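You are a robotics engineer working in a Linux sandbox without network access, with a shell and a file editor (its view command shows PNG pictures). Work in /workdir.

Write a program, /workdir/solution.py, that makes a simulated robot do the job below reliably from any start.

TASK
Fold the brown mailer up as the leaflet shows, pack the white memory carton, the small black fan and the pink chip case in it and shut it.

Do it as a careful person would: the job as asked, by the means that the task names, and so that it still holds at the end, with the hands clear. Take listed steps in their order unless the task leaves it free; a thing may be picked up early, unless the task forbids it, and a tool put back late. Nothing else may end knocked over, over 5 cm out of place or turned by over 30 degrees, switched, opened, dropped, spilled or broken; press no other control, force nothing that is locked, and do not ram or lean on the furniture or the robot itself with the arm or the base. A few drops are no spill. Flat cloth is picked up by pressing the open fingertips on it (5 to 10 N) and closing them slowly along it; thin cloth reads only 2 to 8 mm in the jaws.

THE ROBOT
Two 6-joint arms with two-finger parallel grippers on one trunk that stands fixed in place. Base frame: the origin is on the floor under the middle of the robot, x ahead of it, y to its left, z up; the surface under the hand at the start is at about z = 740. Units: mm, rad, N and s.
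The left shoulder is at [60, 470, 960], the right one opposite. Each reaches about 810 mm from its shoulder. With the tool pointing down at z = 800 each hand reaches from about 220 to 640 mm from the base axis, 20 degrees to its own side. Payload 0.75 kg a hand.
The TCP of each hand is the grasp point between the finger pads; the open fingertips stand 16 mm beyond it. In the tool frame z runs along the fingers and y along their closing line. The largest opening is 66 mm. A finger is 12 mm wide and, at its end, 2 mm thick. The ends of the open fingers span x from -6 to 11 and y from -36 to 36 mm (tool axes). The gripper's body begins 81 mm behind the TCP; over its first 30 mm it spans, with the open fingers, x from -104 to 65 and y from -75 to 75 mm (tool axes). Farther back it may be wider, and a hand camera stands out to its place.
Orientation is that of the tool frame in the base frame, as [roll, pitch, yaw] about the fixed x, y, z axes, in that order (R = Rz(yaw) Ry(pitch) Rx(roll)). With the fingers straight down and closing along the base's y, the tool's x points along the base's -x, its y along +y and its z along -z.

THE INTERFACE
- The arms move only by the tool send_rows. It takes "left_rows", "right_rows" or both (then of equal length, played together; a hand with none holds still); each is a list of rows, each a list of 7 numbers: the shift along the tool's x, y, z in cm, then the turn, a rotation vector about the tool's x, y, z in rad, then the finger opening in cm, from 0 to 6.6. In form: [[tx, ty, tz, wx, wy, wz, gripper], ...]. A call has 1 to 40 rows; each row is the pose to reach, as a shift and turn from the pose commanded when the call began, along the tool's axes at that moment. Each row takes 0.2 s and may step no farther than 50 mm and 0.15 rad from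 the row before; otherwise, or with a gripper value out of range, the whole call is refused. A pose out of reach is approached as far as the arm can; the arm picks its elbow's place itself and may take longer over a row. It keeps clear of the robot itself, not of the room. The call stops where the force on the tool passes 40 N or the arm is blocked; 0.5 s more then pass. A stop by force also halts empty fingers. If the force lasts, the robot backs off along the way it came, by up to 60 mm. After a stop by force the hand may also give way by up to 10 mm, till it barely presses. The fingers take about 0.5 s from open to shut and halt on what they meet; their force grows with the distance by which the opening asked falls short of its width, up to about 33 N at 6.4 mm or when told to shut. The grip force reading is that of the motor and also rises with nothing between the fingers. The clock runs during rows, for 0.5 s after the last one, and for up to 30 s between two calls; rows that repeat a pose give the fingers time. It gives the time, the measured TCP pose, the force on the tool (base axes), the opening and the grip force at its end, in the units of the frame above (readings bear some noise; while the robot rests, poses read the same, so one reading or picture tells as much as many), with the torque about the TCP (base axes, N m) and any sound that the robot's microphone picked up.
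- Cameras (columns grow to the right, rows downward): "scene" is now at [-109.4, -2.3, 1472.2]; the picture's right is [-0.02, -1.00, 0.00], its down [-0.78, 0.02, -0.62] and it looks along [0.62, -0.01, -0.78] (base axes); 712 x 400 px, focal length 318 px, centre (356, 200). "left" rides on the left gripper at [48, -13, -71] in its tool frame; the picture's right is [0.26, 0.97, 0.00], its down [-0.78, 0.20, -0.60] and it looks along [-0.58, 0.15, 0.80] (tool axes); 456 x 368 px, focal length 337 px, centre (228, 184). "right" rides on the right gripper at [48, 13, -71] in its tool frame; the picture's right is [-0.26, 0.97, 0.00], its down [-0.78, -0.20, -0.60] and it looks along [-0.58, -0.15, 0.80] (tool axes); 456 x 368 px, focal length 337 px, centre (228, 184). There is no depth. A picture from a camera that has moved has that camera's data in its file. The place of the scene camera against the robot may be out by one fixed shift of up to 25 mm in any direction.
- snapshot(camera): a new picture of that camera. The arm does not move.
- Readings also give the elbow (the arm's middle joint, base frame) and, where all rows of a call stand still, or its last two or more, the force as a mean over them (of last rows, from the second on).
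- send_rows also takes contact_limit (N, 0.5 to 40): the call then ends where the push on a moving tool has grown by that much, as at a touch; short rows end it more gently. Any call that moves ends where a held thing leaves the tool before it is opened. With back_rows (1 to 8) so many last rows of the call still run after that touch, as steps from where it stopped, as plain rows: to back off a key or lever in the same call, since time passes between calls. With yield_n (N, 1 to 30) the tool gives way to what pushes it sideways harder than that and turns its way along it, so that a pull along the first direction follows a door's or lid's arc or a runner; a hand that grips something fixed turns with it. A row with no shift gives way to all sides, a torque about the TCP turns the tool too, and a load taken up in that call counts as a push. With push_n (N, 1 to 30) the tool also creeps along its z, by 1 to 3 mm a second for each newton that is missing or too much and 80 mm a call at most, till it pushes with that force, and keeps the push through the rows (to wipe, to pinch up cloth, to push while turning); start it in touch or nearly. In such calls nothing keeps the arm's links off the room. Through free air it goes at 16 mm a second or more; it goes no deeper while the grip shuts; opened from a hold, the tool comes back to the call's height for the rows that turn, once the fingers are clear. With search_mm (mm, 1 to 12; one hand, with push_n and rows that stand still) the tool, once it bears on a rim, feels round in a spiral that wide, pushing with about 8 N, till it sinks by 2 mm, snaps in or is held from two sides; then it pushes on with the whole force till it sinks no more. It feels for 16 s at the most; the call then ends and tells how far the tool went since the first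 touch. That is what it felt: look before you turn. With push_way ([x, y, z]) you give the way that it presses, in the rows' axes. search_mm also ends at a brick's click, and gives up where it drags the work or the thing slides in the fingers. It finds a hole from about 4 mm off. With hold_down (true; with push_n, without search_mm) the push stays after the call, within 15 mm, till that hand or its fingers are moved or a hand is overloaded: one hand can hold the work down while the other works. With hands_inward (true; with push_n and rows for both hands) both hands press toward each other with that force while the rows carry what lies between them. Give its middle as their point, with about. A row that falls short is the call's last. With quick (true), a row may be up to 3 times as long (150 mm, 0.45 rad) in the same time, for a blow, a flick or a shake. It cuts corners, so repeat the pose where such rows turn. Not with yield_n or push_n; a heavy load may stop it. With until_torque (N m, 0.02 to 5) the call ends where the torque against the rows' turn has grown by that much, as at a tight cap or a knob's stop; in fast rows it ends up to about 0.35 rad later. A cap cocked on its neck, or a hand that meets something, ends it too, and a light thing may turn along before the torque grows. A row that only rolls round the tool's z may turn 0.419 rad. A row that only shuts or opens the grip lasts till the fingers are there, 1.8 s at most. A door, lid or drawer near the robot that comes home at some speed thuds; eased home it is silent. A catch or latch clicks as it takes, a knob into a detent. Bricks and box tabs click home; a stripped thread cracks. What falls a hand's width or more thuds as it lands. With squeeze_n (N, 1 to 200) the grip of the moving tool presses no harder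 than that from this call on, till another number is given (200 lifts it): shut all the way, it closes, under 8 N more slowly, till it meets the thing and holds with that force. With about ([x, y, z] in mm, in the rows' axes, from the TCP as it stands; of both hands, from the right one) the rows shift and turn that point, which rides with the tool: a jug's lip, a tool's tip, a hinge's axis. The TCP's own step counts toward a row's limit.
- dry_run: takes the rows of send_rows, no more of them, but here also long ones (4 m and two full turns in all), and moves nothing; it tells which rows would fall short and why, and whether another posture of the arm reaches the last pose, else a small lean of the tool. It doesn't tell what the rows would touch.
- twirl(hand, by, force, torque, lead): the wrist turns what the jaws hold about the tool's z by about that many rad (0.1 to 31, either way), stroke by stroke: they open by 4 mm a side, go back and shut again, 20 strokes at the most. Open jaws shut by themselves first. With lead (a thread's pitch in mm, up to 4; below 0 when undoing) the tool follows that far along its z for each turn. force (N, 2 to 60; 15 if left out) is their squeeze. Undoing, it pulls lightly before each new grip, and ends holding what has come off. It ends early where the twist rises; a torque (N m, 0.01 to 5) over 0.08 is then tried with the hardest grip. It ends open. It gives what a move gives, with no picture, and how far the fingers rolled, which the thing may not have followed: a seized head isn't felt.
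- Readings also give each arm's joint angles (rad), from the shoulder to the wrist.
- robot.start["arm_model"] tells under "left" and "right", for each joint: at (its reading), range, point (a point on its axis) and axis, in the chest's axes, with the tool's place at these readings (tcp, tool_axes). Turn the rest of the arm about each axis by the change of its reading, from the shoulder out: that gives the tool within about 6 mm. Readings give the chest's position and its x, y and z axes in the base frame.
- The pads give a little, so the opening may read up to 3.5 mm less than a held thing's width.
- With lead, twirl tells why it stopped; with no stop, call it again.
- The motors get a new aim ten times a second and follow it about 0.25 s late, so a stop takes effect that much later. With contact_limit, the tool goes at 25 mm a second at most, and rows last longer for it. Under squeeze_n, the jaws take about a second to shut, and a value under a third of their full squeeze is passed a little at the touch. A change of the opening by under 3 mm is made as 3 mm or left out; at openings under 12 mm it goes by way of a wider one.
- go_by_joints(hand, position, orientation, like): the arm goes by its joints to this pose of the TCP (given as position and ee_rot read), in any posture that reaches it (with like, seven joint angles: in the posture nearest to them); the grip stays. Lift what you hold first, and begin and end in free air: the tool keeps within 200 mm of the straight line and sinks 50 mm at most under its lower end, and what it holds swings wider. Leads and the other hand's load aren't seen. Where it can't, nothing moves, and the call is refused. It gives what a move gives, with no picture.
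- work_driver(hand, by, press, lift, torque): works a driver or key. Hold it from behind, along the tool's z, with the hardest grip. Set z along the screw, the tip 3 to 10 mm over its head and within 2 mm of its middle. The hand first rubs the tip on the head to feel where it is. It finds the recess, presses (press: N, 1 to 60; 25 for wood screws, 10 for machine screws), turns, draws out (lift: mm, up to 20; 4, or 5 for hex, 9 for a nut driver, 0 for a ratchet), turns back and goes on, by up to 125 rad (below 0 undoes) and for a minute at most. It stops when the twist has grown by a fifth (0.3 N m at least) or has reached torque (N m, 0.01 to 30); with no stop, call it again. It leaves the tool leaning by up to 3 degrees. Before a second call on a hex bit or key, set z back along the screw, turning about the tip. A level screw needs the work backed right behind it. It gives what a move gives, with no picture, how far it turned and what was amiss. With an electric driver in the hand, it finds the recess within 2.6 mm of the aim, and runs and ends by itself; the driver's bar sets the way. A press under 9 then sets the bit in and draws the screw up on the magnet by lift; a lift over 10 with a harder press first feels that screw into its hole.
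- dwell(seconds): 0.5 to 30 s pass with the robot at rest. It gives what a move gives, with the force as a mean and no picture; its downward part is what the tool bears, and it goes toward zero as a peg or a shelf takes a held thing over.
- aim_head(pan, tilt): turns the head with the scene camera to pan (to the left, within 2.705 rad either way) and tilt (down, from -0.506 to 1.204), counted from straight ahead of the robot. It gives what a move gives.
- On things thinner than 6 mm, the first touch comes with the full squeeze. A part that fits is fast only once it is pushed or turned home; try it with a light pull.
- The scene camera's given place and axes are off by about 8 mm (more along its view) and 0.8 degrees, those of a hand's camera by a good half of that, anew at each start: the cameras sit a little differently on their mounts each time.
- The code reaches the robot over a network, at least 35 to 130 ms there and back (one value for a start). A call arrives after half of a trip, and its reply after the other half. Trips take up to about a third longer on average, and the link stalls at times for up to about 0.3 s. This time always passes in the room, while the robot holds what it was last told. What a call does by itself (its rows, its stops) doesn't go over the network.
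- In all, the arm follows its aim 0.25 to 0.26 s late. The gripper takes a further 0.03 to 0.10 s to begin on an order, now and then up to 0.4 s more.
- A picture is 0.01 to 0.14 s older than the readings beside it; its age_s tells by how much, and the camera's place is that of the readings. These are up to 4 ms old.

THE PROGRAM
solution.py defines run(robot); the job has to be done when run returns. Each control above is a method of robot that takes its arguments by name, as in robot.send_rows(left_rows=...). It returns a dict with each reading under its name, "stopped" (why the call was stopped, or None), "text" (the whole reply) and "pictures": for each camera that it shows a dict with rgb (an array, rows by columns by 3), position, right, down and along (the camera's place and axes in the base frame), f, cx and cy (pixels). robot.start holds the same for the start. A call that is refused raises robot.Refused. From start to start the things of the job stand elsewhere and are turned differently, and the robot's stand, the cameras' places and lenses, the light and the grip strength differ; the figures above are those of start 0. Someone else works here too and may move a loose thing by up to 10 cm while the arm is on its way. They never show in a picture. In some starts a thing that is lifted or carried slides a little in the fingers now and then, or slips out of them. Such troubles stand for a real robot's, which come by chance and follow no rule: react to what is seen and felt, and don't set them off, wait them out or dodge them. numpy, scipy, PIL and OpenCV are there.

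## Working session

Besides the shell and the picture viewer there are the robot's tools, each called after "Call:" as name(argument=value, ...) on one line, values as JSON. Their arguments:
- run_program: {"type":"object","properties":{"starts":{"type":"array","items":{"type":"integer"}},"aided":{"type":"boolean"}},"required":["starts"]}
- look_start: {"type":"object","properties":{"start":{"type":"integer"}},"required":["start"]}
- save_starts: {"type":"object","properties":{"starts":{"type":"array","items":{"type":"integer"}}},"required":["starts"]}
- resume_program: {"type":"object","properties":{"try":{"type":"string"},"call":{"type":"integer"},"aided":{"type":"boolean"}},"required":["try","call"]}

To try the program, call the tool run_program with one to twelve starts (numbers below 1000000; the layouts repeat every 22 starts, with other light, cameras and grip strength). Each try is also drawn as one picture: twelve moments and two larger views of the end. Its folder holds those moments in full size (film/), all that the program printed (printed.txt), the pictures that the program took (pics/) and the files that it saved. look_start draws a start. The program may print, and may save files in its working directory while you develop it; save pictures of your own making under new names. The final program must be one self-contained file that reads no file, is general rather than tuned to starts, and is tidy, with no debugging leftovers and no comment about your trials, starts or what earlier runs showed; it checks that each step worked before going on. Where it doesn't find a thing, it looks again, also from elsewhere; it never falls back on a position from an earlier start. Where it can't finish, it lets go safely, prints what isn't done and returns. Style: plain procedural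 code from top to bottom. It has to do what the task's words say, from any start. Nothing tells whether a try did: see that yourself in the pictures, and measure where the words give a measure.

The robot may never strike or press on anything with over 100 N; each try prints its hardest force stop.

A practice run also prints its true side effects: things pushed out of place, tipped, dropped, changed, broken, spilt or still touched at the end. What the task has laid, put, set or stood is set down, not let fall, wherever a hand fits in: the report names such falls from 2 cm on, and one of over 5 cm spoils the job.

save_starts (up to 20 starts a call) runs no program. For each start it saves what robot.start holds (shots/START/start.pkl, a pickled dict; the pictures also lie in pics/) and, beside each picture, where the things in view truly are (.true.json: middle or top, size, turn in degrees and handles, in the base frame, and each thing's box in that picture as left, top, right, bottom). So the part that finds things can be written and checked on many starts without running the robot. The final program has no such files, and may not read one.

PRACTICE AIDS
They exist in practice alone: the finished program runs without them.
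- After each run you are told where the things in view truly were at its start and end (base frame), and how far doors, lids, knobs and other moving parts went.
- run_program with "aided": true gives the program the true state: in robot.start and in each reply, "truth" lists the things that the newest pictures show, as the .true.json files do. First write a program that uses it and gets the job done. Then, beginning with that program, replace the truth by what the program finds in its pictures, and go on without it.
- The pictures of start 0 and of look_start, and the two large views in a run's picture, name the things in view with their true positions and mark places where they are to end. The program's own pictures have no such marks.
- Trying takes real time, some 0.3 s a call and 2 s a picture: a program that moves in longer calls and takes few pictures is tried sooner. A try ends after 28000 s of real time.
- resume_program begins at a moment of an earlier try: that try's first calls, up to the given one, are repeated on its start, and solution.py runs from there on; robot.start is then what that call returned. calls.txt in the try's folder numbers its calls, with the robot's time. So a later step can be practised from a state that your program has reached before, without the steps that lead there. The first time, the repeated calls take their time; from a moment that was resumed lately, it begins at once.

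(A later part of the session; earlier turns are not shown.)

```bash
cd /workdir && cat dev/geo.py; for f in e11 e12 e13 e15 e16 e17 e18 e19 e22; do echo "#### $f"; cat dev/$f.py; done; ls runs | tail -20; df -h . | tail -1
```

```text
# offline clearance / reach tool
import sys,pickle,itertools
exec(open('/workdir/src/a_core.py').read()); exec(open('/workdir/src/b_mailer.py').read())
from scipy.spatial import ConvexHull
np.set_printoptions(precision=1,suppress=True,linewidth=200)
connect(None,pickle.load(open('/workdir/shots/6/start.pkl','rb')))
def boxv(x,y,z): return list(itertools.product(x,y,z))
def parts(h,w):
    s=-1 if h=='left' else 1; P={}
    for n,k in (('f+',1),('f-',-1)):
        P[n]=[(x,k*(w/2+y),z) for xs,ys,z in (((-2,8),(0,2.5),16),((-27,24),(3,24),-46)) for x in xs for y in ys]
        P['c'+n]=boxv((-25,20),(k*(w/2+3),k*(w/2+25)),(-46,-81))
    P['body']=boxv((-34,24),(-75,75),(-78,-115)); P['motor']=boxv((-30,25),(-27,27),(-115,-215))
    P['cube']=boxv((20,63),(13*s-12,13*s+12),(-60,-86)); P['hous']=boxv((-104,-30),(-28,28),(-82,-138))
    return {k:np.array(v,float) for k,v in P.items()}
_c={}
def hulls(h,w):
    if (h,w) not in _c:
        r={}
        for k,v in parts(h,w).items():
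            H=ConvexHull(v); pts=[]
            for t in H.simplices:
                a,b,c=v[t]; n=int(max(np.linalg.norm(a-b),np.linalg.norm(a-c),np.linalg.norm(b-c))/7)+1
                pts+=[a+(b-a)*i/n+(c-a)*j/n for i in range(n+1) for j in range(n+1-i)]
            r[k]=(H.equations,np.unique(np.round(pts,0),axis=0),v,H.simplices)
        _c[h,w]=r
    return _c[h,w]
def sd(eq,p): return (p@eq[:,:3].T+eq[:,3]).max(1)
PP={}
for n,(_,_,_,o) in PANELS.items():
    o=np.array(o,np.float32); g=[(u,v) for u in np.arange(o[:,0].min(),o[:,0].max(),4) for v in np.arange(o[:,1].min(),o[:,1].max(),4) if cv2.pointPolygonTest(o,(float(u),float(v)),False)>0]
    for a,b in zip(o,np.roll(o,-1,0)): g+=[a+(b-a)*t for t in np.linspace(0,1,int(np.linalg.norm(b-a)/2)+2)]
    PP[n]=np.c_[np.array(g),np.full(len(g),1.3)]
def vs_box(h,M,w,A,lim=12):
    F=folded(A); I=inverse(M); out=[]
    for n in PP:
        p=apply(I@F[n],PP[n]); d,k=min((sd(e[0],p).min()-1.3,k) for k,e in hulls(h,w).items())
        if d<lim: out.append((round(d),k,n))
    return sorted(out)
def vs_hand(Ml,wl,Mr,wr):
    T=inverse(Ml)@Mr
    return min((round(sd(a[0],apply(T,b[1])).min()),ka,kb) for ka,a in hulls('left',wl).items() for kb,b in hulls('right',wr).items())
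def vs_room(h,M,w):
    p=np.vstack([apply(M,e[1]) for k,e in hulls(h,w).items() if k[0]!='f']); 
    return round(np.maximum(p[:,0]-180,p[:,2]-833).min()), round(p[:,2].min()-740)
def ik(h,M,q=None):
    best=None
    az=np.arctan2(M[1,3]-470*SIDES[h],M[0,3]-60)
    seeds=[q] if q is not None else [ARM[h]['q']+[0,.4,0,a,0,b] for a in (0,) for b in (0,1.2,-1.2)]
    for s in seeds:
        r=solve(h,M,np.array(s,float)); 
        if best is None or r[1]<best[1]-.1: best=r
    q,m=best; lo,hi=ARM[h]['range'].T; mg=np.minimum(q-lo,hi-q)
    return q,'miss%.0f'%m if m>.5 else 'ok q%d:%.2f'%(mg.argmin()+1,mg.min())
def BOX(x,y,yaw): return pose(turn(Z,yaw),[x,y,740])
def report(tag,B,A,lim=12,**H):
    s=tag
    for h,(M,w) in H.items(): s+=' | %s %s room%s %s'%(h[0],ik(h,B@M)[1],vs_room(h,B@M,w),str(vs_box(h,M,w,A,lim)).replace("'",''))
    if len(H)==2: s+=' | hh %s'%(vs_hand(*H['left'],*H['right']),)
    print(s.replace("'",''))
def draw(A,views=((180,50),(180,90),(90,5),(180,5)),size=300,**H):
    F=folded(A); polys=[(apply(F[n],np.c_[np.array(o),np.full(len(o),1.3)]),(90,150,200)) for n,(_,_,_,o) in PANELS.items()]
    for h,(M,w) in H.items():
        for k,e in hulls(h,w).items(): polys+=[(apply(M,e[2][t]),(200,120,120) if h=='left' else (120,200,120)) for t in e[3]]
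    ims=[]
    for az,el in views:
        d=-(turn(Z,az)@turn(Y,-el))[:,0]; r=unit(np.cross(d,Z)) if el<89 else turn(Z,az)[:,1]; dn=np.cross(d,r); im=np.full((size,size,3),255,np.uint8); s=size/520
        for p,c in sorted(polys,key=lambda pc:-(pc[0]@d).mean()):
            n=np.cross(p[1]-p[0],p[2]-p[0]); k=.55+.45*abs(unit(n+1e-9)@unit([.3,.5,.8])); q=(np.c_[(p-[30,0,80])@r,(p-[30,0,80])@dn]*s+size/2).round().astype(np.int32)
            cv2.fillPoly(im,[q],tuple(int(k*x) for x in c))
            if c[0]==90: cv2.polylines(im,[q],True,(0,0,0))
        ims.append(im)
    return np.hstack(ims)
def low_finger(R,w=66): return np.array([3,-np.sign(R[2,1])*w/2,16])
def track(h,Ms):
    """best continuous IK along poses: (worst miss, min limit margin, min |q5|)"""
    best=None
    for b in (0,1.5,-1.5,-3):
        q=ARM[h]['q']+[0,.4,0,0,0,b]; q=solve(h,Ms[0],q)[0]; miss=0; mg=9; s=9; lo,hi=ARM[h]['range'].T
        for M in Ms:
            q,m=solve(h,M,q); miss=max(miss,m); mg=min(mg,np.minimum(q-lo,hi-q).min()); s=min(s,abs(q[4]))
        r=(round(miss),round(mg,2),round(s,2))
        if best is None or (r[0],-r[1])<(best[0],-best[1]): best=r
    return best
#### e11
def main(robot):
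    sync(); h='left'; r=86
    def P(a):
        ab=np.interp(a,[10,60,110,150],[90,78,78,90]); lag=np.interp(a,[10,80,105,130],[0,11,11,3])
        return bx(lean(180,90-ab+lag,90),lidpt(a,ab-a,r,48))
    move(h,[P(a) for a in range(20,96,15)],step=12,push=bv([-3,0,0])); st(h,95)
    move(h,P(100),push=bv([-3,0,-10])); st(h,100)
    R=lean(55,30,55); move('right',[bx(R,[-28,-30,15]),bx(R,[-70,-110,70])]); st(h,'free')
    for A in ((115,130),(140,150),(160,)):
        move(h,[P(a) for a in A],step=10,push=-Z*10); st(h,A[-1])
    wait(10); st(h,'dwelt')
    R=lean(180,15,90); move(h,[P(a) for a in (140,120)]+[bx(R,lidpt(95,-20,r,48))],step=15); st(h,'back'); sync()
    G=pose(turn(Z,-24),[382,120,740]); move(h,G@inverse(NOW['box'])@aimed(h),step=15); NOW['box']=G; st(h,'carried'); mark('carried')
    set_grip(h,66,rest=2); st(h,'open'); move(h,aimed(h)@pose(np.eye(3),-Z*100)); st(h,'off'); mark('off'); snap()
#### e12
def main(robot):
    sync(); h='left'; r=86
    def P(a):
        ab=np.interp(a,[10,60,110,150],[90,78,78,76]); lag=np.interp(a,[10,80,105,130],[0,11,11,8])
        return bx(lean(180,90-ab+lag,90),lidpt(a,ab-a,r,48))
    move(h,[P(a) for a in range(20,96,15)]+[P(104)],step=12,push=bv([-3,0,0])); st(h,104)
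    move(h,P(120),step=12,push=bv([-3,0,-4])); st(h,120)
    R=lean(55,30,55); move('right',[bx(R,[-28,-30,15]),bx(R,[-70,-110,70]),bx(R,[-70,-170,130])]); st(h,'free')
    move(h,[P(a) for a in (135,145,153)],step=10,push=-Z*6); st(h,155)
    wait(10); st(h,'dwelt')
    R=lean(180,8,90); move(h,[P(a) for a in (140,120)]+[bx(R,lidpt(100,-20,r,48))],step=15); st(h,'back'); sync()
    G=pose(turn(Z,-22),[408,120,740]); move(h,G@inverse(NOW['box'])@aimed(h),step=15); NOW['box']=G; st(h,'carried'); mark('carried')
    set_grip(h,66,rest=2); st(h,'open'); p=btip(h); R=lean(0,0,90)
    move(h,[bx(R,p+[15,30,10]),bx(R,[p[0]+15,170,p[2]+10]),bx(R,[-60,200,170])]); st(h,'off'); sync(); mark('off'); snap()
#### e13
def main(robot):
    h='left'; g='right'; v=45
    Rf=lambda a: lean(0,min(30,4+2.5*a),-90)
    R=Rf(0); t=low_finger(R)
    for sq in (5,7):
        sync()
        move(h,bx(R,[-130,v,30],t),grip=66,squeeze_n=200)
        press(h,R,[-124,v,0],1,66,t,high=20); ready(h,Z)
        set_grip(h,12,squeeze_n=sq,rest=3); st(h,'closed',low_finger(R,ARM[h]['width'])); mark('closed')
        w=ARM[h]['width']; t=low_finger(R,w); p0=btip(h,t); ARM[h]['aim']=solve(h,bx(R,p0,t),joints(h))[0]
        def P(a):
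            c,s=turn(Z,a)[:2,0]; r0=np.interp(a,[0,20,45],[-59-p0[0],55,50])
            return bx(Rf(a),np.array([-59-r0*c,v,r0*s+p0[2]]),t)
        for A in ((3,6),(9,12),(15,18),(22,26),(31,36),(42,48)):
            move(h,[P(a) for a in A],step=8,rest=0,push=bv(X*4)); st(h,A[-1],low_finger(Rf(A[-1]),ARM[h]['width']))
            if DBG['A']['front wall']<2: break
        else: break
    mark('up'); snap()
#### e15
def main(robot):
    sync(); h='left'; g='right'; v=55
    carry(h,420,180,-3)
    set_grip(h,66,rest=2); st(h,'open'); p=btip(h); R=lean(0,0,90)
    move(h,[bx(R,p+[15,30,10]),bx(R,[p[0]+15,170,p[2]+10]),bx(R,[-60,200,170])]); sync(); st(h,'off'); mark('off')
    def F(a,r,z=2,side=0):
        c,s=turn(Z,a)[:2,0]; return bx(turn(Y,a-90)@lean(-90,side,-90),[-59-r*c,v,1.3+z+r*s])
    R=lean(0,32,-90); c,s=turn(Z,32)[:2,0]; E=np.array([-59-63*c,v,1.3+63*s]); n=np.array([np.cos(np.radians(32)),0,np.sin(np.radians(32))])
    G=lambda d: bx(R,E+n*(4-d*.1)+R[:,2]*d)
    swing(h,G(-70),[G(15),F(120,35)],grip=44); place(h,[G(-15),G(19)],tolerance=2); st(h,'in'); mark('in')
    set_grip(h,0,squeeze_n=200,rest=2); st(h,'shut')
    up(h,24,step=8); st(h,'up'); sync(); r=44
    for A in ((65,),(80,95),(110,120)):
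        move(h,[F(a,r) for a in A],step=12); st(h,A[-1])
    wait(10); st(h,'dwelt')
    move(h,[F(a,r) for a in (105,90)],step=15); st(h,'back'); mark('back')
    move(h,[F(90,r,0,s) for s in (10,20,33)],step=15,push=-Z*4); st(h,'turned'); sync()
    carry(h,385,160,-28); sync(); mark('held'); snap()
#### e16
def main(robot):
    sync(); h='right'
    for wall,R in (('front',lean(85,28,150)),('back',lean(70,36,150))):
        a=DBG['A'][wall+' wall']; P=lambda e,**k: bx(R,earpt(wall,h,e,a=a,**k))
        if wall=='front': swing(h,P(0,off=22,r=75,z=90),[P(0),P(150)],grip=0)
        else: move(h,P(0,off=20,r=80,z=40))
        place(h,P(0,off=20),tolerance=3); st(h,'at')
        for A in ((0,20,40,60),(80,100),(120,135),(150,),(160,)):
            move(h,[P(e) for e in A],step=12); st(h,A[-1])
        wait(10); st(h,'dwelt'); snap(h)
        move(h,[P(e,off=12) for e in (140,120,100,80,60)]+[P(60,off=25,r=70)],step=20); st(h,'back'); mark(wall); snap(); snap(h)
#### e17
def main(robot):
    sync(); h='right'; g='left'; s=-1; u=25
    H=aimed(g)
    R=lean(112,40,22); t=low_finger(R)
    def P(a,r=112,off=1.3):
        c,n=turn(Z,a)[:2,0]; return bx(R,[u,s*(98.25+r*c+off*n),1.3+r*n-off*c],t)
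    move(h,bx(lean(70,36,150),[30,-220,110])); swing(h,bx(R,[u,s*265,80],t),[P(0),P(95)],grip=66)
    move(g,about([0,-s*229,0],s*X,8)@H,step=10); st(g,'tilted'); snap()
    place(h,[bx(R,[u,s*245,22],t),bx(R,[u,s*210,15],t)],tolerance=3); st(h,'under',t); mark('under'); snap(h)
    move(g,H,step=10,push=-Z*10); st(g,'flat')
    for A in ((14,20),(28,36),(48,60),(75,90),(97,)):
        move(h,[P(a,np.interp(a,[7,40,90],[113,110,100])) for a in A],step=12); st(h,A[-1],t)
    mark('raised'); wait(5); snap()
    move(h,[P(a,105) for a in (75,55,35)]+[P(35,150)],step=20); st(h,'off',t); mark('off'); snap()
#### e18
def main(robot):
    sync(); h='right'; g='left'; s=-1
    move(h,bx(lean(112,40,22),[25,-300,150]))
    carry(g,345,100,0); sync(); mark('carried')
    R=lean(0,0,180); k=-s*np.sign(R[1,1])
    def A(v,z,w=66): return bx(R,[0,s*v,z],[3,k*w/2,16])
    swing(h,A(230,120),[A(62,28)],grip=66); place(h,A(215,88),tolerance=3); t=[3,k*33,16]; st(h,'at',t); mark('at')
    for P in (((180,100),(150,108)),((120,110),(100,108)),((80,104),),((62,92),),((54,76),),((52,56),)):
        move(h,[A(*p) for p in P],step=12); st(h,P[-1],t)
    mark('over'); snap(h)
    for v,z,w in ((54,50,54),(58,36,46),(68,28,34),(80,26,22)):
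        move(h,A(v,z,w),grip=w,step=10,rest=2); st(h,(v,z,w),[3,k*w/2,16])
    mark('down'); snap(h)
    move(h,bx(R,[0,s*95,26]),grip=0,rest=3); st(h,'shut'); mark('shut'); snap(h)
    set_grip(h,40,rest=3); st(h,'open'); up(h,70); st(h,'up'); snap(h); snap()
#### e19
def main(robot):
    h='left'; r=86
    def P(a):
        ab=np.interp(a,[110,130,160],[78,85,105]); lag=np.interp(a,[105,130],[11,6])
        return bx(lean(180,90-ab+lag,90),lidpt(a,ab-a,r,48))
    R=lean(180,12,90); move(h,[P(a) for a in (150,135,120)],step=15); st(h,'back')
    move(h,bx(lean(0,0,90),lidpt(115,-25,r,48)+[0,0,25]),step=10); st(h,'lifted'); mark('lifted')
    G=pose(turn(Z,-3),[405,180,740]); move(h,G@inverse(NOW['box'])@aimed(h),step=15); NOW['box']=G; st(h,'carried')
    up(h,-18,step=8); st(h,'lowered')
    set_grip(h,66,rest=2); st(h,'open'); sync(); p=btip(h); R=lean(0,0,90); mark('open')
    wait(3); st(h,'open')
    move(h,bx(R,p+[60,0,0]),step=10); st(h,'pushed back')
    move(h,bx(R,p+[10,0,0]),step=10); st(h,'free')
    move(h,bx(R,p+[-50,0,0]),step=10); st(h,'pushed on')
    move(h,bx(R,p+[0,0,0]),step=10); st(h,'free'); snap()
#### e22
def main(robot):
    h='right'; g='left'; s=-1; R=lean(0,0,180)
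    move(g,pose(np.eye(3),-Z*8)@aimed(g),step=6,push=-Z*5); st(g,'down'); sync()
    move(h,bx(R,[0,s*93,31]),grip=0,rest=3,step=6); st(h,'shut'); snap(h)
    wait(1); st(h,'shut')
    set_grip(h,0,rest=3,squeeze_n=6); st(h,'light')
    for z in (26,20,12):
        move(h,bx(R,[0,s*94,z]),rest=2,step=4,push=-Z*5); st(h,z)
    snap(h); mark('pressed')
    set_grip(h,40,rest=3); st(h,'open'); up(h,80); st(h,'up'); snap(h); snap()
049_start6
050_start6
051_start6
052_start6
053_start6
054_start6
055_start6
056_start6
057_start6
058_start6
059_start6
060_start6
061_start6
062_start6
063_start6
064_start6
065_start19
065_start3
065_start4
065_start9
/dev/vda        252G  2.0G   80G   3% /
```

```bash
cd /workdir && for r in 037 038 039 040; do W=150 ./o $r | head -24; done; sed -n '/^def main/,/^import base64/p' runs/039*/solution.py | grep -v base64 | head -30
```

```text
/workdir/runs/037_start6
25 base [  0.4 230.8   0. ] [  0.8 224.2  -0.1] 51.4 
 10 [  0.8 223.8   6.8] 41.4 [2.2, 1.0, 0.7] 49.0 
 20 [  0.8 222.6  13.5] 37.4 [-0.0, 6.2, 6.3] 49.0 
 30 [  0.7 220.1  22.5] 37.4 [-0.0, 10.0, 10.4] 49.0 
 40 [  0.9 217.6  28.5] 37.7 [-0.0, 12.6, 13.9] 49.0 
relaxed [  0.9 217.   42.4] [0.3, -0.1, 0.4] rest [0.3, -0.1, 0.4] [ 0. -0.  1.]
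37 co [ -2.8 232.8  -0.2] [ -1.6 224.   -0.2] 50.7 
 10 [ -1.3 223.6   4.6] 37.7 [1.3, 0.8, 1.0] 49.0 
 20 [ -0.6 221.6  13.4] 37.7 [-0.0, 5.6, 6.4] 49.0 
 30 [  0.2 219.8  21.8] 38.1 [-0.1, 8.3, 11.2] 49.0 
 40 [  1.2 214.5  31.2] 37.7 [-0.1, 8.8, 20.8] 49.0 
 50 [ -2.1 198.3  40.6] 36.3 [10.3, 6.9, 20.0] 49.0 
 60 [ -3.4 191.1  45.5] 36.3 [13.6, 8.1, 20.8] 49.0 
relaxed [ -2.8 198.3  59.6] [17.5, 6.9, 19.3] rest [1.4, -0.0, 10.4] [ 1.  -0.2  1. ]
/workdir/runs/038_start6
13 closed l [219.5 113.2   2.6] g 33.7 8.5 F [4. 3. 3.] {l: 1.2} [-1.  0.  1.] 0 0
13 MARK closed
14 9 l [216.3 114.2  27.1] g 25.5 4.3 F [1. 7. 2.] {llwi: 3.8, l: 6, bwa: 5} [-1.  1.  1.] 0 0
15 15 l [212.4 114.7  40.9] g 25.5 4.1 F [0. 8. 3.] {llwi: 6, l: 10, bwa: 8} [-1.  1.  1.] 0 0
16 21 l [206.3 115.5  55.9] g 25.2 3.1 F [18. -7. -3.] {llwi: 8, l: 12, bwa: 11} [-1.  1.  1.] 0 0
17 27 l [198.9 115.9  70.4] g 25.2 3.0 F [18. -6. -1.] {llwi: 10, bwa: 14, l: 18} [-2.  1.  1.] 0 0
18 33 l [188.4 115.9  81.7] g 25.2 2.2 F [17. -7.  0.] {llwi: 11, bwa: 11, l: 31} [-2.  1.  1.] 0 0
19 39 l [178.  115.9  89.8] g 24.8 1.7 F [15. -7. -1.] {llwi: 11, bwa: 10, l: 40} [-2.  1.  1.] 0 0
20 45 l [159.7 111.4  96.9] g 24.4 0.0 F [10. -8. -2.] {l: 11} [-2.  1.  1.] 0 0
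20 MARK up
/workdir/runs/039_start6
21 down l [226.6 114.    3.1] g 50.3 0.1 F [-7.  4.  3.] {l: 11} [ 1. -0.  1.] 0 0
22 20 l [213.3 113.8  36.7] g 50.3 0.4 F [12. -7. -4.] {llwi: 2.3, l: 19, bwa: 0.9} [ 1. -0.  1.] 0 0
23 40 l [197.9 114.9  67.8] g 50.7 0.3 F [12. -8. -4.] {llwi: 4.2, l: 30, bwa: 6} [ 1. -0.  1.] 0 0
24 60 l [173.9 116.3  94.5] g 50.7 1.6 F [13. -8. -1.] {llwi: 8, l: 43, bwa: 12} [ 1. -0.  1.] 0 0
25 90 l [125.1 116.4 110.7] g 50.7 0.5 F [ 9. -7. -2.] {llwi: 9, bwa: 12, l: 74} [ 1. -0.  1.] 0 0
25 MARK up
27 over l [122.6  50.6 103.5] g 50.3 0.3 F [-5.  8. -1.] {tf: 2.2, llwi: 1.3, l: 70, bwa: 9} [ 1. -0.  1.] 0 0
28 pinched l [123.8  50.9 103.4] g 1.9 30.8 F [-6. 11.  1.] {tf: 1.2, llwi: 1.3, l: 81, bwa: 8} [ 1. -0.  1.] 0 0
28 MARK pinched
28 r 93.13994198365998
29 40 l [111.2  51.1 129.3] g 1.9 31.4 F [  8. -11.  -6.] {tf: 1.2, llwi: 1.3, l: 57, bwa: 33} [ 1. -0.  2.] 0 0
30 70 l [ 87.3  51.  148.6] g 1.9 31.0 F [ 10. -12.  -6.] {tf: 1.2, llwi: 1.3, l: 34, bwa: 59} [ 1. -0.  2.] 0 0
31 90 l [ 67.7  51.1 154. ] g 2.6 30.7 F [  9. -12.  -3.] {llwi: 1.3, l: 24, bwa: 72} [ 1. -0.  2.] 0 0
32 110 l [ 50.   51.  155.8] g 3.0 31.0 F [  9. -12.   1.] {tf: -2.2, llwi: 1.3, l: 15, bwa: 84} [ 1. -0.  1.] 0 0
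32 MARK 110
/workdir/runs/040_start6
31 pinched l [126.2  50.   98.3] g 2.2 30.7 F [-2.  3.  3.] {tf: 1.4, llwi: 1.3, l: 81, bwa: 6} [0. 0. 1.] 0 0
31 MARK pinched
32 40 l [122.3  49.8 128.5] g 2.2 31.1 F [-5. 11. -5.] {tf: 1.4, llwi: 1.3, l: 45, bwa: 36} [0. 0. 2.] 0 0
33 70 l [104.3  50.3 146.7] g 3.0 31.5 F [ 15. -12.  -2.] {tf: -2.5, llwi: 1.3, l: 12, bwa: 65} [0. 0. 1.] 0 0
34 90 l [ 82.2  50.3 151.8] g 3.0 30.9 F [ 14. -10.   2.] {tf: -2.2, llwi: 1.3, l: -14, bwa: 89} [0. 0. 1.] 0 0
35 100 l [ 70.5  50.1 150.8] g 3.0 30.8 F [13. -9.  2.] {tf: -1.8, llwi: 1.3, l: -25, bwa: 100} [0. 0. 1.] 0 0
36 110 l [ 59.3  50.3 148.7] g 3.0 30.7 F [11. -8.  3.] {tf: -1.7, llwi: 1.3, l: -33, bwa: 109} [0. 0. 1.] 0 0
37 120 l [ 49.1  50.  146.5] g 2.6 31.2 F [10. -7.  6.] {tf: -1.5, llwi: 1.3, l: -37, bwa: 116} [0. 0. 1.] 0 0
37 MARK 120
39 free l [ 46.6  48.5 147.3] g 1.9 31.4 F [ 7. -6.  4.] {tf: -1.5, llwi: 1.3, l: -37, bwa: 112} [-12.  -1.   1.] 0 0
40 130 l [ 40.8  48.6 144.7] g 1.9 31.0 F [ 5. -7. 11.] {tf: -1.5, llwi: 1.3, l: -42, bwa: 117} [-13.  -1.   1.] 0 0
41 140 l [ 31.4  48.6 135.8] g 1.9 30.9 F [ 3. -4. 10.] {tf: -1.5, llwi: 1.3, l: -57, bwa: 131} [-13.  -1.   1.] 0 0
42 148 l [ 26.8  48.3 130.7] g 1.9 31.3 F [ 4. -5. 13.] {tf: -1.5, llwi: 1.3, l: -64, bwa: 137, lbe: -2.1} [-13.  -1.   1.] 0 0
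42 MARK 148
43 dwelt l [ 25.6  48.5 130.3] g 1.9 31.3 F [ 1. -1. 10.] {tf: -1.5, llwi: 1.2, l: -64, bwa: 138, lbe: -5.0} [-13.  -1.   1.] 0 0
45 back l [ 84.2  48.1 148.5] g 1.9 31.3 F [-8.  9.  2.] {tf: -1.5, llwi: 1.2, l: -17, rbe: -0.9, bwa: 86, lbe: -0.9} [-13.  -1.   1.] 0 0
46 open l [ 85.9  49.7 145.8] g 65.9 0.0 F [-4.  5. -0.] {llwi: 1.2, l: -22, tf: -1.0, rbe: -0.9, bwa: 80, lbe: -0.9} [-12.  -1.   1.] 0 0
47 off l [121.4  47.5 242.8] g 65.9 0.1 F [-3.  3.  0.] {rbe: -0.9, llwi: 1.2, l: -23, bwa: 76} [-12.  -1.   1.] 0 0
47 MARK off
def main(robot):
    sync(); h='left'; w=50
    Rf=lambda a: lean(np.interp(a,[20,80],[199,180]),np.interp(a,[40,90],[22,0]),np.interp(a,[20,80],[109,90]))
    t=low_finger(Rf(0),w); c=t-Z*16
    move(h,[bx(Rf(0),[225,113,70],t),bx(Rf(0),[226,113,3],t)],grip=w,squeeze_n=200); st(h,'down',t)
    th=lambda a: np.interp(a,[10,60,90],[0,10,14])
    P=lambda a: bx(Rf(a),lidpt(th(a),a-th(a),np.interp(a,[10,30,90],[96,94,94]),113),c)
    for A in ((11,15,20),(25,30,35,40),(50,60),(70,80,90)):
        move(h,[P(a) for a in A],step=10,rest=0); st(h,A[-1],c)
    mark('up'); snap()
    R=lean(0,0,90); a=lidpt(14,76,94,113)
    move(h,[bx(R,a+[0,0,0],c),bx(R,a+[0,-65,0],c),bx(R,a+[0,-65,0],TIP-Z*8)],step=15); st(h,'over')
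    set_grip(h,0,rest=2); st(h,'pinched'); mark('pinched')
    r=btip(h)[2]-lidpt(DBG['A']['back wall'],0,0,0)[2]; say('r',r)
    for A in ((20,30,40),(50,60,70),(80,90),(100,110)):
        move(h,[bx(R,lidpt(a,90-a,r,48)) for a in A],step=10); st(h,A[-1])
    mark('110'); snap()
```

```bash
cd /workdir && for r in 047 048 052; do W=150 ./o $r | head -28; done
```

```text
/workdir/runs/047_start6
67 in l [-99.5  44.2  22.6] g 43.7 0.0 F [-4.  1.  3.] {fwa: 31, bwa: 78, rbe: -0.7, lbe: -0.7} [0. 0. 1.] 0 0
67 MARK in
69 shut l [-98.1  43.4  23. ] g 11.1 31.3 F [-7.  2. 10.] {fwa: 31, bwa: 78, lbe: -0.7, rbe: -0.7, rlwi: -1.4} [0. 0. 1.] 1 0
70 90 l [-53.5  43.1  37.5] g 10.4 31.1 F [-14.   4.  26.] {fwa: 52, bwa: 77, lbe: -0.7, rbe: -0.7, rlwi: -1.4} [33. -1.  1.] 0 0
71 STOP stopped in row 5 (left hand): the force on the tool passed its limit at 40 N (the readings are from after the stop); the commanded pose is now
71 110 l [-38.8  42.9  47.3] g 8.9 30.6 F [ 7. -0.  7.] {fwa: 73, bwa: 77, lbe: -0.7, l: -23, rbe: -0.7} [34. -1.  1.] 0 0 stopped in row 5 (left hand
72 STOP stopped in row 4 (left hand): the force on the tool passed its limit at 40 N (the readings are from after the stop); the commanded pose is now
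72 120 l [-28.5  42.8  50.3] g 7.4 31.2 F [11. -3.  5.] {fwa: 87, bwa: 77, lbe: -0.7, l: -23, llwi: 1.2} [32. -2.  1.] 0 0 stopped in row 4 (left hand
73 dwelt l [-29.2  42.9  50.5] g 2.6 31.0 F [0. 0. 1.] {fwa: 108, bwa: 76, lbe: -0.7, l: -23, llwi: 1.2} [10. -1.  3.] 0 1
75 back l [-54.7  43.7  44.8] g 2.6 31.6 F [-4.  2. 30.] {fwa: 80, bwa: 75, lbe: -0.7, rbe: -0.7, rlwi: -1.4} [ 7. -1.  2.] 0 0
77 off l [-73.7 150.9 149.8] g 40.3 0.1 F [-2. -1. -5.] {rbe: -0.7, rlwi: -1.4, fwa: 62, lbe: -0.7} [ 7. -1.  1.] 0 0
77 MARK off
77 GIVEUP a place is out of reach of the right hand
/workdir/runs/048_start6
63 carried l [ 99.8  48.7 151. ] g 1.9 31.2 F [15. -9.  3.] {tf: -1.5, llwi: 1.2, l: -0.9, bwa: 77, lbe: -0.7, rlwi: -1.4} [ 4. -2.  2.] 1 0
64 open l [100.6  51.  151.3] g 65.9 0.1 F [10. -4.  0.] {llwi: 1.2, tf: -0.8, l: -16, bwa: 79, lbe: -0.7, rlwi: -1.4} [ 4. -2.  1.] 1 0
65 off l [-59.7 204.  167.5] g 65.9 0.0 F [ 8. -1. -1.] {llwi: 1.2, lbe: -0.7, fwa: 31, rbe: -0.7} [0. 0. 1.] 0 0
65 MARK off
68 in l [-100.8   54.3   20.4] g 43.7 0.1 F [-2.  4.  3.] {fwa: 31, bwa: 79, lbe: -0.7, llwi: 1.2} [0. 0. 1.] 0 0
68 MARK in
69 shut l [-99.6  54.   21.2] g 9.2 30.8 F [-4.  2.  9.] {fwa: 29, bwa: 78, lbe: -0.7, llwi: 1.2} [-1. -0.  2.] 1 0
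70 up l [-97.5  53.2  46.6] g 2.6 31.2 F [ 3. -4. -5.] {fwa: 50, bwa: 77, lbe: -0.7, llwi: 1.2} [-14.  -1.   5.] 0 4
71 65 l [-77.2  55.2  44.7] g 2.6 31.0 F [-4.  2.  1.] {fwa: 60, bwa: 76, lbe: -0.7, llwi: 1.2} [2. 0. 3.] 0 1
72 95 l [-54.2  54.8  48.2] g 2.6 31.3 F [-5.  3.  3.] {fwa: 90, bwa: 76, lbe: -0.7, llwi: 1.2, l: -21} [ 3. -1.  2.] 0 0
73 120 l [-35.   55.   44.1] g 2.6 31.3 F [-6.  4.  5.] {fwa: 116, bwa: 76, lbe: -0.7, llwi: 1.2, l: -21, rbe: -0.7} [2. 0. 2.] 0 0
74 dwelt l [-34.2  54.7  43.5] g 2.6 31.4 F [-3.  1.  5.] {fwa: 117, bwa: 76, lbe: -0.7, llwi: 1.2, l: -21, rbe: -0.7} [2. 0. 1.] 0 0
75 back l [-58.4  54.8  48.1] g 2.2 30.8 F [ 6. -5. -2.] {fwa: 88, bwa: 76, lbe: -0.7, llwi: 1.2, l: -22} [0. 0. 1.] 0 0
75 MARK back
76 turned l [-58.6  52.2  48.8] g 2.6 30.8 F [ 3. -4. 10.] {fwa: 88, lowa: 1.3, lbe: -0.7, bwa: 76, llwi: 1.2, l: -22} [-1. -1.  3.] -1 1
77 carried l [-59.4  53.5  47.9] g 2.6 30.6 F [-8. -0.  7.] {fwa: 89, lowa: 0.7, lbe: -0.7, bwa: 75, rbe: -0.7} [-2.  4.  2.] 3 0
77 MARK held
/workdir/runs/052_start6
59 145 l [  4.9  50.9 132.9] g 1.9 31.2 F [ 6. -3. 12.] {tf: -1.5, llwi: 1.2, l: -46, rlwi: -1.4, bwa: 139, lbe: -4.8, rbe: -4.8} [-3.  1.  1.] 0 0
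60 155 l [ -8.9  50.8 127.9] g 2.2 31.4 F [ 3.  2. 24.] {tf: -1.5, llwi: 1.2, l: -43, rlwi: -1.4, bwa: 144, lbe: -13, fwa: 31, rbe: -13} [-3.  1.  1.]
61 163 l [-15.8  50.7 122.9] g 1.9 30.9 F [-3.  5. 35.] {tf: -1.5, llwi: 1.2, l: -44, rlwi: -1.4, lbe: -23, bwa: 148, fwa: 31} [-3.  1.  1.] 0 0
61 MARK down
62 dwelt l [-19.5  50.5 118.2] g 2.2 31.1 F [-1.  3. 17.] {tf: -1.5, llwi: 1.2, l: -49, rlwi: -1.4, lbe: -44, bwa: 152, fwa: 31} [-3.  1.  1.] 0 0
63 dwelt l [-21.6  50.6 113.9] g 2.2 31.2 F [-1.  2. 14.] {tf: -1.5, llwi: 1.2, l: -53, rlwi: -1.4, lbe: -60, bwa: 157, fwa: 31} [-3.  1.  1.] 0 0
64 dwelt l [-22.7  50.5 111.8] g 2.2 30.5 F [-0.  2. 10.] {tf: -1.5, llwi: 1.2, l: -54, rlwi: -1.4, lbe: -67, fwa: 31, bwa: 159} [-3.  1.  1.] 0 0
65 dwelt l [-23.3  50.4 111.2] g 2.2 30.6 F [-1.  2. 10.] {tf: -1.4, llwi: 1.2, l: -55, rlwi: -1.4, lbe: -69, fwa: 31, bwa: 159} [-3.  1.  1.] 0 0
66 back l [ 55.1  49.1 151.3] g 1.9 31.5 F [1. 0. 1.] {tf: -1.4, llwi: 1.2, l: -26, rlwi: -1.4, lbe: -39, bwa: 104, rbe: -39} [-10.  -0.   1.] 0 0
67 carried l [ 63.3  48.9 149.3] g 1.9 30.9 F [-12.   3.   3.] {tf: -1.4, llwi: 1.2, l: 3.1, bwa: 78, lbe: -17, rlwi: -1.4} [-39.  -0.   7.] 0 5
67 MARK carried
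68 open l [ 65.4  52.1 147.4] g 65.9 0.0 F [-10.   4.  -1.] {llwi: 1.2, tf: -1.4, l: -8, lbe: -29, bwa: 79, rlwi: -1.4} [-40.  -0.   2.] 0 0
70 off l [-19.4 203.  167.2] g 65.9 0.1 F [ 6. -1. -2.] {llwi: 1.2, lbe: -30, rlwi: -1.4, fwa: 31} [-0.  0.  1.] 0 0
70 MARK off
```

```bash
cd /workdir && for r in 054 055; do W=135 ./o $r | head -34; done; W=135 ./o 058 | head -36
```

```text
/workdir/runs/054_start6
68 STOP None ['left hand out of reach, approached as far as the arm can: row 9 (row 9: the arm is stretched; short by 3.0 mm and 0.0 ra
68 carried l [ 91.6  46.5 156.1] g 1.9 31.2 F [-8.  2. -0.] {tf: -1.4, llwi: 1.2, l: -16, lbe: -39, bwa: 79, rlwi: -1.4, lowa: 0.9, rbe
69 lowered l [ 95.8  48.1 147.1] g 1.9 30.7 F [12. -5.  4.] {tf: -1.4, llwi: 1.2, l: -14, lbe: -39, bwa: 81, rlwi: -1.4, lowa: 0.7, rbe
70 open l [ 96.5  49.  144.3] g 65.9 0.2 F [ 5. -3.  0.] {llwi: 1.2, tf: -1.4, l: -14, lbe: -39, bwa: 81, rlwi: -1.4, lowa: 0.7} [-8. -
71 off l [-42.8 211.2 164.7] g 65.9 0.0 F [ 8. -2. -2.] {llwi: 1.2, lowa: 0.7, lbe: -39, fwa: 31, rlwi: -1.4} [0. 0. 2.] 0 0
71 MARK off
75 in l [-99.6  54.8  18.7] g 43.7 0.0 F [ 0. -0. -6.] {fwa: 31, lowa: 0.7, bwa: 81, lbe: -39, llwi: 1.2} [0. 0. 2.] 0 0
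76 shut l [-96.2  51.3  26.3] g 6.7 30.9 F [-1.  3.  5.] {fwa: 35, bwa: 82, lbe: -39, llwi: 1.2} [0. 0. 1.] 1 0
77 up l [-97.9  52.   45.1] g 2.6 31.3 F [ 4. -5. -6.] {fwa: 51, bwa: 84, lbe: -39, llwi: 1.2, l: -14} [-13.   0.   5.] 1 3
78 105 l [-45.4  51.4  47.9] g 2.6 31.6 F [-6.  4.  2.] {fwa: 99, lowa: 1.1, bwa: 84, lbe: -39, l: -14, llwi: 1.2} [ 5. -2.  3.] 0 1
80 turned l [-56.3  49.8  48.5] g 2.2 31.3 F [-2. -4. 11.] {fwa: 87, lowa: 1.7, bwa: 85, lbe: -39, llwi: 1.1, l: -14} [ 3. -1.  4.] 0 1
81 carried l [-58.9  54.4  47.2] g 2.6 30.9 F [-9. -3. 15.] {fwa: 88, bwa: 84, lbe: -39, llwi: 1.1, l: -14} [3. 8. 1.] 5 0
81 MARK held
88 at r [ 119.6 -105.3   34.2] g 0.0 23.9 F [ 6. -8. 19.] {rbe: -38, fwa: 88, rlwi: -0.9, bwa: 90, l: -24, lbe: -39} [1. 3. 1.] 1 0
89 50 r [  40.  -138.3    9.2] g 0.0 23.8 F [  2. -13.   5.] {rbe: 29, rwato: 0.7, fwa: 90, rlwi: -0.9, bwa: 96, lbe: -39} [-2.  2.  2.
90 100 r [  11.8 -106.7    5.3] g 0.0 23.5 F [-0. -9.  5.] {rbe: 80, rwato: 0.7, fwa: 89, rlwi: -0.9, bwa: 92, lbe: -39} [-3.  1.  1.] 
91 135 r [ 14.5 -81.9   4.8] g 0.0 23.5 F [ -2. -12.   4.] {rbe: 110, fwa: 89, rwato: 0.7, bwa: 92, rlwi: -0.9, lbe: -39} [-2.  2.  1.]
92 150 r [ 19.3 -73.    4.8] g 0.0 23.1 F [ -4. -12.   5.] {rbe: 124, fwa: 89, rwato: 0.7, bwa: 91, rlwi: -0.9, l: -16} [-2.  2.  1.] -
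93 156 r [ 22.  -69.4   5.1] g 0.0 23.7 F [ -4. -12.   4.] {rbe: 132, fwa: 89, bwa: 91, rwato: 0.7, rlwi: -0.9, l: -16} [-2.  2.  1.] -
94 dwelt r [ 23.3 -68.4   4.9] g 0.0 23.7 F [-3. -6.  4.] {rbe: 134, fwa: 89, bwa: 91, rwato: 0.7, rlwi: -0.9, l: -16} [-2.  2.  1.] -2
95 back r [  30.9 -148.5    8.3] g 0.0 23.7 F [-0.  9. -7.] {rwato: 0.7, rbe: 79, fwa: 89, rlwi: -0.9, bwa: 87, lbe: -38} [-1.  1.  1.]
95 MARK back
96 STOP stopped in row 5 (right hand): the force on the tool passed its limit at 40 N (the readings are from after the stop); the comma
96 behind r [  73.3 -121.8    3.6] g 0.0 23.6 F [ 3.  8. -3.] {rbe: 79, fwa: 87, rwato: 0.7, rlwi: -4.0, bwa: 80, lbe: -36} [1. 1. 2.] 
97 pushed r [ 52.5 -90.8   6.1] g 0.0 23.3 F [  1. -17.  12.] {rbe: 86, fwa: 89, rwato: 0.7, rlwi: -52, bwa: 92, llwi: 1.1} [3. 9. 1.] 
98 left it r [  10.5 -205.4   82.2] g 0.0 23.6 F [ 3.  6. -6.] {fwa: 86, rbe: 79, rlwi: -24, bwa: 86, lbe: -34} [3. 3. 2.] -1 0
98 MARK restored
98 GIVEUP a place is out of reach of the right hand
/workdir/runs/055_start6
101 at r [ -81.5 -136.7   34.5] g 0.0 23.8 F [-1. -9.  2.] {fwa: 86, rbe: 79, bwa: 86, lbe: -34} [ 0. -1.  2.] 0 0
102 135 r [-23.  -76.1  32.3] g 0.0 24.1 F [ -1. -15.   2.] {rfe: 126, rbe: 79, fwa: 86, bwa: 86, rlwi: -24, l: -9} [-1. -0.  2.] 0 0
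103 150 r [-28.6 -67.4  32.1] g 0.0 23.8 F [ -1. -15.   3.] {rfe: 140, fwa: 86, rbe: 79, bwa: 86, rlwi: -24, l: -9} [-1. -0.  2.] 0 0
104 dwelt r [-29.2 -66.3  32.2] g 0.0 23.2 F [-0. -8.  2.] {rfe: 141, fwa: 86, rbe: 79, bwa: 86, rlwi: -24, l: -9} [-1. -1.  2.] -1 0
105 back r [ -37.5 -142.9   34.6] g 0.0 23.7 F [ 2. 11. -4.] {rfe: 83, fwa: 86, rbe: 79, bwa: 86, rlwi: -24, lbe: -34} [-2. -2.  2.] -1
105 MARK front
109 tilted l [-54.5  55.3  84.2] g 2.2 31.1 F [ 0. -1. -5.] {fwa: 73, bwa: 87, rbe: 79, lbe: -30, rfe: 83} [ 2. -6. 35.] -1 14
111 under r [  22.9 -211.6   15.6] g 65.9 0.0 F [-3. -7.  4.] {fwa: 73, rbe: 79, rfe: 83, bwa: 87, rlwi: -24} [ 2. -6. 36.] -2 15
112 flat l [-58.3  48.6  52.7] g 2.2 31.3 F [1. 2. 4.] {riwa: 5, rwato: 6, fwa: 84, rowa: 12, rbe: 79, rfe: 83, rlwi: -24, bwa: 88} [-2
113 97 r [ 28.1 -91.9  99.7] g 65.9 0.1 F [ -4. -16.   2.] {riwa: 10, fwa: 84, rwato: 13, rlwi: -24, l: -10, rbe: 90, rowa: 90, rfe: 90
115 off r [  24.6 -281.6  139.9] g 65.9 0.1 F [ 3.  8. -3.] {fwa: 84, bwa: 84, lbe: -32, rfe: 83, l: -11} [-2. -3.  3.] -1 2
115 MARK raised
116 carried l [-52.5  47.4  54.4] g 2.2 30.8 F [ 6. -4. -3.] {fwa: 82, bwa: 84, rlwi: -24, lbe: -37, rowa: 46, rfe: 83} [ 8. -3.  5.] -
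116 MARK carried
121 at r [  -1.1 -216.    88.7] g 65.9 0.0 F [-6. -7.  0.] {fwa: 82, bwa: 85, rowa: 46, lbe: -38, rfe: 83} [-1. -0.  6.] 0 4
121 MARK at
122 (80, 104) r [  0.3 -82.5 105. ] g 65.9 0.0 F [ -7. -13.   2.] {riwa: 11, rwato: 16, fwa: 85, rowa: 90, rfe: 90, rbe: 90, rlwi: -24,
123 (62, 92) r [  0.2 -65.3  93.3] g 65.9 0.0 F [ -8. -14.   1.] {riwa: 17, rwato: 39, fwa: 85, rowa: 90, rfe: 90, rbe: 90, rlwi: -24, 
124 (54, 76) r [  0.3 -56.1  76.9] g 65.9 0.0 F [ -7. -14.   2.] {rwato: 64, riwa: 17, rowa: 90, rfe: 90, fwa: 85, rbe: 90, rlwi: -24, 
125 (52, 56) r [  1.4 -52.7  59.8] g 65.9 0.0 F [-1. -1.  6.] {rwato: 85, riwa: 20, rowa: 90, rfe: 90, rbe: 90, fwa: 85, rlwi: -24, bwa
125 MARK over
127 (54, 50, 54) r [  1.  -54.5  53.7] g 53.6 0.0 F [ -7. -13.   4.] {rwato: 93, riwa: 20, rowa: 90, rfe: 90, rbe: 94, fwa: 85, rlwi: -
128 (58, 36, 46) r [ -0.1 -58.5  38.7] g 45.9 0.0 F [-3. -5.  5.] {riwa: 40, rwato: 96, rowa: 88, rfe: 90, rbe: 90, fwa: 85, bwa: 85, r
129 (68, 28, 34) r [  0.1 -66.1  32.7] g 34.0 0.3 F [ 6. 12.  0.] {riwa: 52, rowa: 89, rwato: 96, rfe: 90, rbe: 89, fwa: 85, bwa: 86, r
130 (80, 26, 22) r [ -0.6 -76.5  30.7] g 21.8 5.2 F [ 7. 16. -3.] {riwa: 65, rowa: 89, rwato: 97, rfe: 89, rbe: 89, fwa: 86, bwa: 86, r
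130 MARK down
132 shut r [  2.9 -92.4  35.2] g 8.9 30.4 F [5. 8. 2.] {riwa: 110, rowa: 90, rwato: 69, rfe: 90, rbe: 90, fwa: 83, bwa: 86, rlwi: -24, 
132 MARK shut
134 open r [  2.3 -93.7  34.1] g 40.3 0.9 F [ 4.  9. -2.] {rowa: 88, riwa: 92, rwato: 66, rfe: 89, rbe: 89, fwa: 83, bwa: 86, rlwi: -24
135 up r [ -0.2 -97.   95.2] g 40.3 0.1 F [-1.  0. -4.] {riwa: 57, rwato: 54, fwa: 82, rfe: 83, rowa: 51, rbe: 84, rlwi: -24, l: -11, b
/workdir/runs/058_start6
138 hold r [ -0.9 -95.2  24.3] g 8.1 31.2 F [-1. -0. 13.] {riwa: 99, rowa: 90, rwato: 81, rfe: 90, fwa: 86, bwa: 87, l: -11} [0. 0. 1.]
140 let go l [-60.6  88.2 111.7] g 24.4 0.0 F [ 4. -6. -5.] {riwa: 99, rowa: 90, rwato: 81, rfe: 90, fwa: 86, bwa: 88, l: -11} [0. 0. 1
141 carried r [ -1.1 -97.5  24.3] g 8.1 30.8 F [ -6. -12.   6.] {riwa: 99, rowa: 90, rwato: 81, rfe: 90, fwa: 86, bwa: 88, l: -11} [-2.
147 at l [-80.3 133.3  31. ] g 0.0 22.0 F [-1.  0.  3.] {riwa: 99, rowa: 90, rwato: 81, rfe: 90, fwa: 86, bwa: 88, l: -11} [1. 0. 1.] 0
148 135 l [-19.7  76.4  35.8] g 0.0 21.6 F [-5.  4.  4.] {riwa: 99, rowa: 90, lfe: 121, rwato: 82, rfe: 90, fwa: 87, bwa: 88, l: -11} [
149 156 l [-28.1  64.7  34.7] g 0.0 21.8 F [ 5. -0. -3.] {riwa: 99, rowa: 90, lfe: 157, rwato: 82, rfe: 90, fwa: 87, bwa: 88, l: -11} [
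150 dwelt l [-29.3  64.3  34.9] g 0.0 21.8 F [ 4. -0. -2.] {riwa: 99, rowa: 90, lfe: 157, rwato: 82, rfe: 90, fwa: 87, bwa: 88, l: -11}
151 back l [  6.5 155.6  68.8] g 0.0 21.7 F [-1. -1. -5.] {riwa: 99, rowa: 90, rwato: 82, rfe: 90, lfe: 93, fwa: 87, bwa: 88, l: -11} [
151 MARK front
158 at l [121.7 119.4  23.4] g 0.0 21.8 F [-5.  0.  3.] {riwa: 99, rowa: 90, rwato: 82, rfe: 90, fwa: 87, bwa: 88, l: -11, lfe: 93} [2.
159 50 l [ 37.4 123.7  29.5] g 0.0 21.5 F [ 8.  1. -6.] {riwa: 99, rowa: 90, rwato: 82, rfe: 90, lfe: 93, fwa: 87, bwa: 88, l: -11} [1.
160 135 l [31.6 67.1 29.1] g 0.0 21.3 F [-5.  4.  4.] {riwa: 99, rowa: 90, rwato: 82, rfe: 90, lfe: 93, bwa: 88, fwa: 87, l: -11} [2. 1
161 156 l [43.3 56.9 28.8] g 0.0 21.8 F [-6.  3.  2.] {riwa: 99, rowa: 90, rwato: 82, rfe: 90, lfe: 93, bwa: 88, fwa: 87, l: -11} [2. 1
162 dwelt l [44.5 55.7 28.8] g 0.0 21.3 F [-2.  2.  3.] {riwa: 99, rowa: 90, rwato: 82, rfe: 90, lfe: 93, bwa: 88, fwa: 87, l: -11} [2.
163 back l [ 21.6 186.4  55.9] g 0.0 21.9 F [-1. -1. -6.] {riwa: 99, rowa: 90, rwato: 82, rfe: 90, fwa: 87, bwa: 88, lfe: 93, l: -11} [
163 MARK back
166 tilted r [ -0.4 -98.6  24.4] g 8.1 31.1 F [ 6. 12. -4.] {riwa: 99, rowa: 90, rwato: 82, rfe: 90, fwa: 87, bwa: 88, l: -11, lbe: 94}
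171 under l [ 29.6 207.1  19.8] g 65.9 0.0 F [ 3. -0.  2.] {riwa: 99, rowa: 90, rwato: 82, rfe: 90, fwa: 87, lbe: 94, bwa: 88, lfe: 93}
172 flat r [ -0.2 -98.2  24.1] g 8.1 30.7 F [ -7. -15.  14.] {riwa: 99, rowa: 90, rwato: 82, rfe: 90, liwa: 4.7, lwato: 5, lowa: 10, fw
173 97 l [ 32.2  88.9 107.7] g 65.9 0.1 F [-8.  4.  2.] {riwa: 98, rowa: 90, rwato: 82, rfe: 90, liwa: 6, lwato: 6, l: -11, lbe: 94, fw
175 off l [ 24.9 282.1 141.5] g 65.9 0.1 F [ 1. -0. -5.] {riwa: 98, rowa: 90, rwato: 82, rfe: 90, fwa: 87, bwa: 88, l: -11, lfe: 93} [ 
175 MARK raised
181 at l [  1.6 213.9  91.7] g 65.9 0.1 F [-2. -1.  2.] {riwa: 98, rowa: 90, rwato: 82, rfe: 90, fwa: 87, bwa: 88, l: -11, lowa: 47} [-
182 (80, 104) l [  6.3  81.6 109.7] g 65.9 0.0 F [-6.  5. -0.] {riwa: 98, rowa: 90, rwato: 82, rfe: 90, lowa: 47, lfe: 93, lbe: 94, fwa
183 (62, 92) l [ 8.6 62.7 97.8] g 65.9 0.0 F [-2.  3.  2.] {riwa: 98, rowa: 90, rwato: 82, rfe: 90, lbe: 94, lfe: 93, lowa: 46, fwa: 87
184 (54, 76) l [ 8.2 55.8 81.8] g 65.9 0.1 F [-6.  5.  2.] {riwa: 98, rowa: 90, rwato: 82, rfe: 90, lbe: 94, lfe: 93, lowa: 46, fwa: 87
185 (52, 56) l [ 8.9 53.5 63.3] g 65.9 0.0 F [1. 0. 3.] {riwa: 98, rowa: 90, rwato: 82, rfe: 90, lbe: 94, lfe: 93, lowa: 46, fwa: 87} [
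186 (54, 50, 54) l [ 7.8 55.3 56.3] g 54.0 0.1 F [-6.  5.  2.] {riwa: 98, rowa: 90, rwato: 82, rfe: 90, lbe: 94, lfe: 93, lowa: 46, fwa
187 (58, 36, 46) l [ 8.9 58.6 43.2] g 45.9 0.0 F [ 1. -0.  3.] {riwa: 98, rowa: 90, rwato: 82, rfe: 90, lbe: 94, lfe: 93, lowa: 46, bwa
188 (68, 28, 34) l [ 8.3 67.8 34.7] g 34.0 0.0 F [1. 0. 4.] {riwa: 98, rowa: 90, rwato: 82, rfe: 90, lbe: 94, lowa: 46, lfe: 93, bwa: 8
189 (80, 26, 22) l [ 8.6 80.5 31.7] g 21.8 0.1 F [ 6. -5. -4.] {riwa: 98, rowa: 90, rwato: 82, rfe: 90, lowa: 46, lbe: 94, lfe: 93, fwa
190 shut l [ 6.  93.6 34.7] g 1.9 30.9 F [ 6. -7. -6.] {riwa: 98, rowa: 90, rwato: 82, rfe: 90, lowa: 46, lbe: 87, lfe: 93, fwa: 87} [-
190 MARK shut
192 26 l [ 6.  95.  31.8] g 2.6 8.0 F [-1. -1.  8.] {riwa: 98, rowa: 90, rwato: 83, rfe: 90, lowa: 46, lbe: 87, lfe: 93, fwa: 87} [-1. 
193 20 l [ 6.5 93.4 29.3] g 2.6 5.7 F [-4.  2. 15.] {riwa: 98, rowa: 90, rwato: 83, rfe: 90, lowa: 46, lbe: 88, lfe: 94, fwa: 89} [-1. 
```

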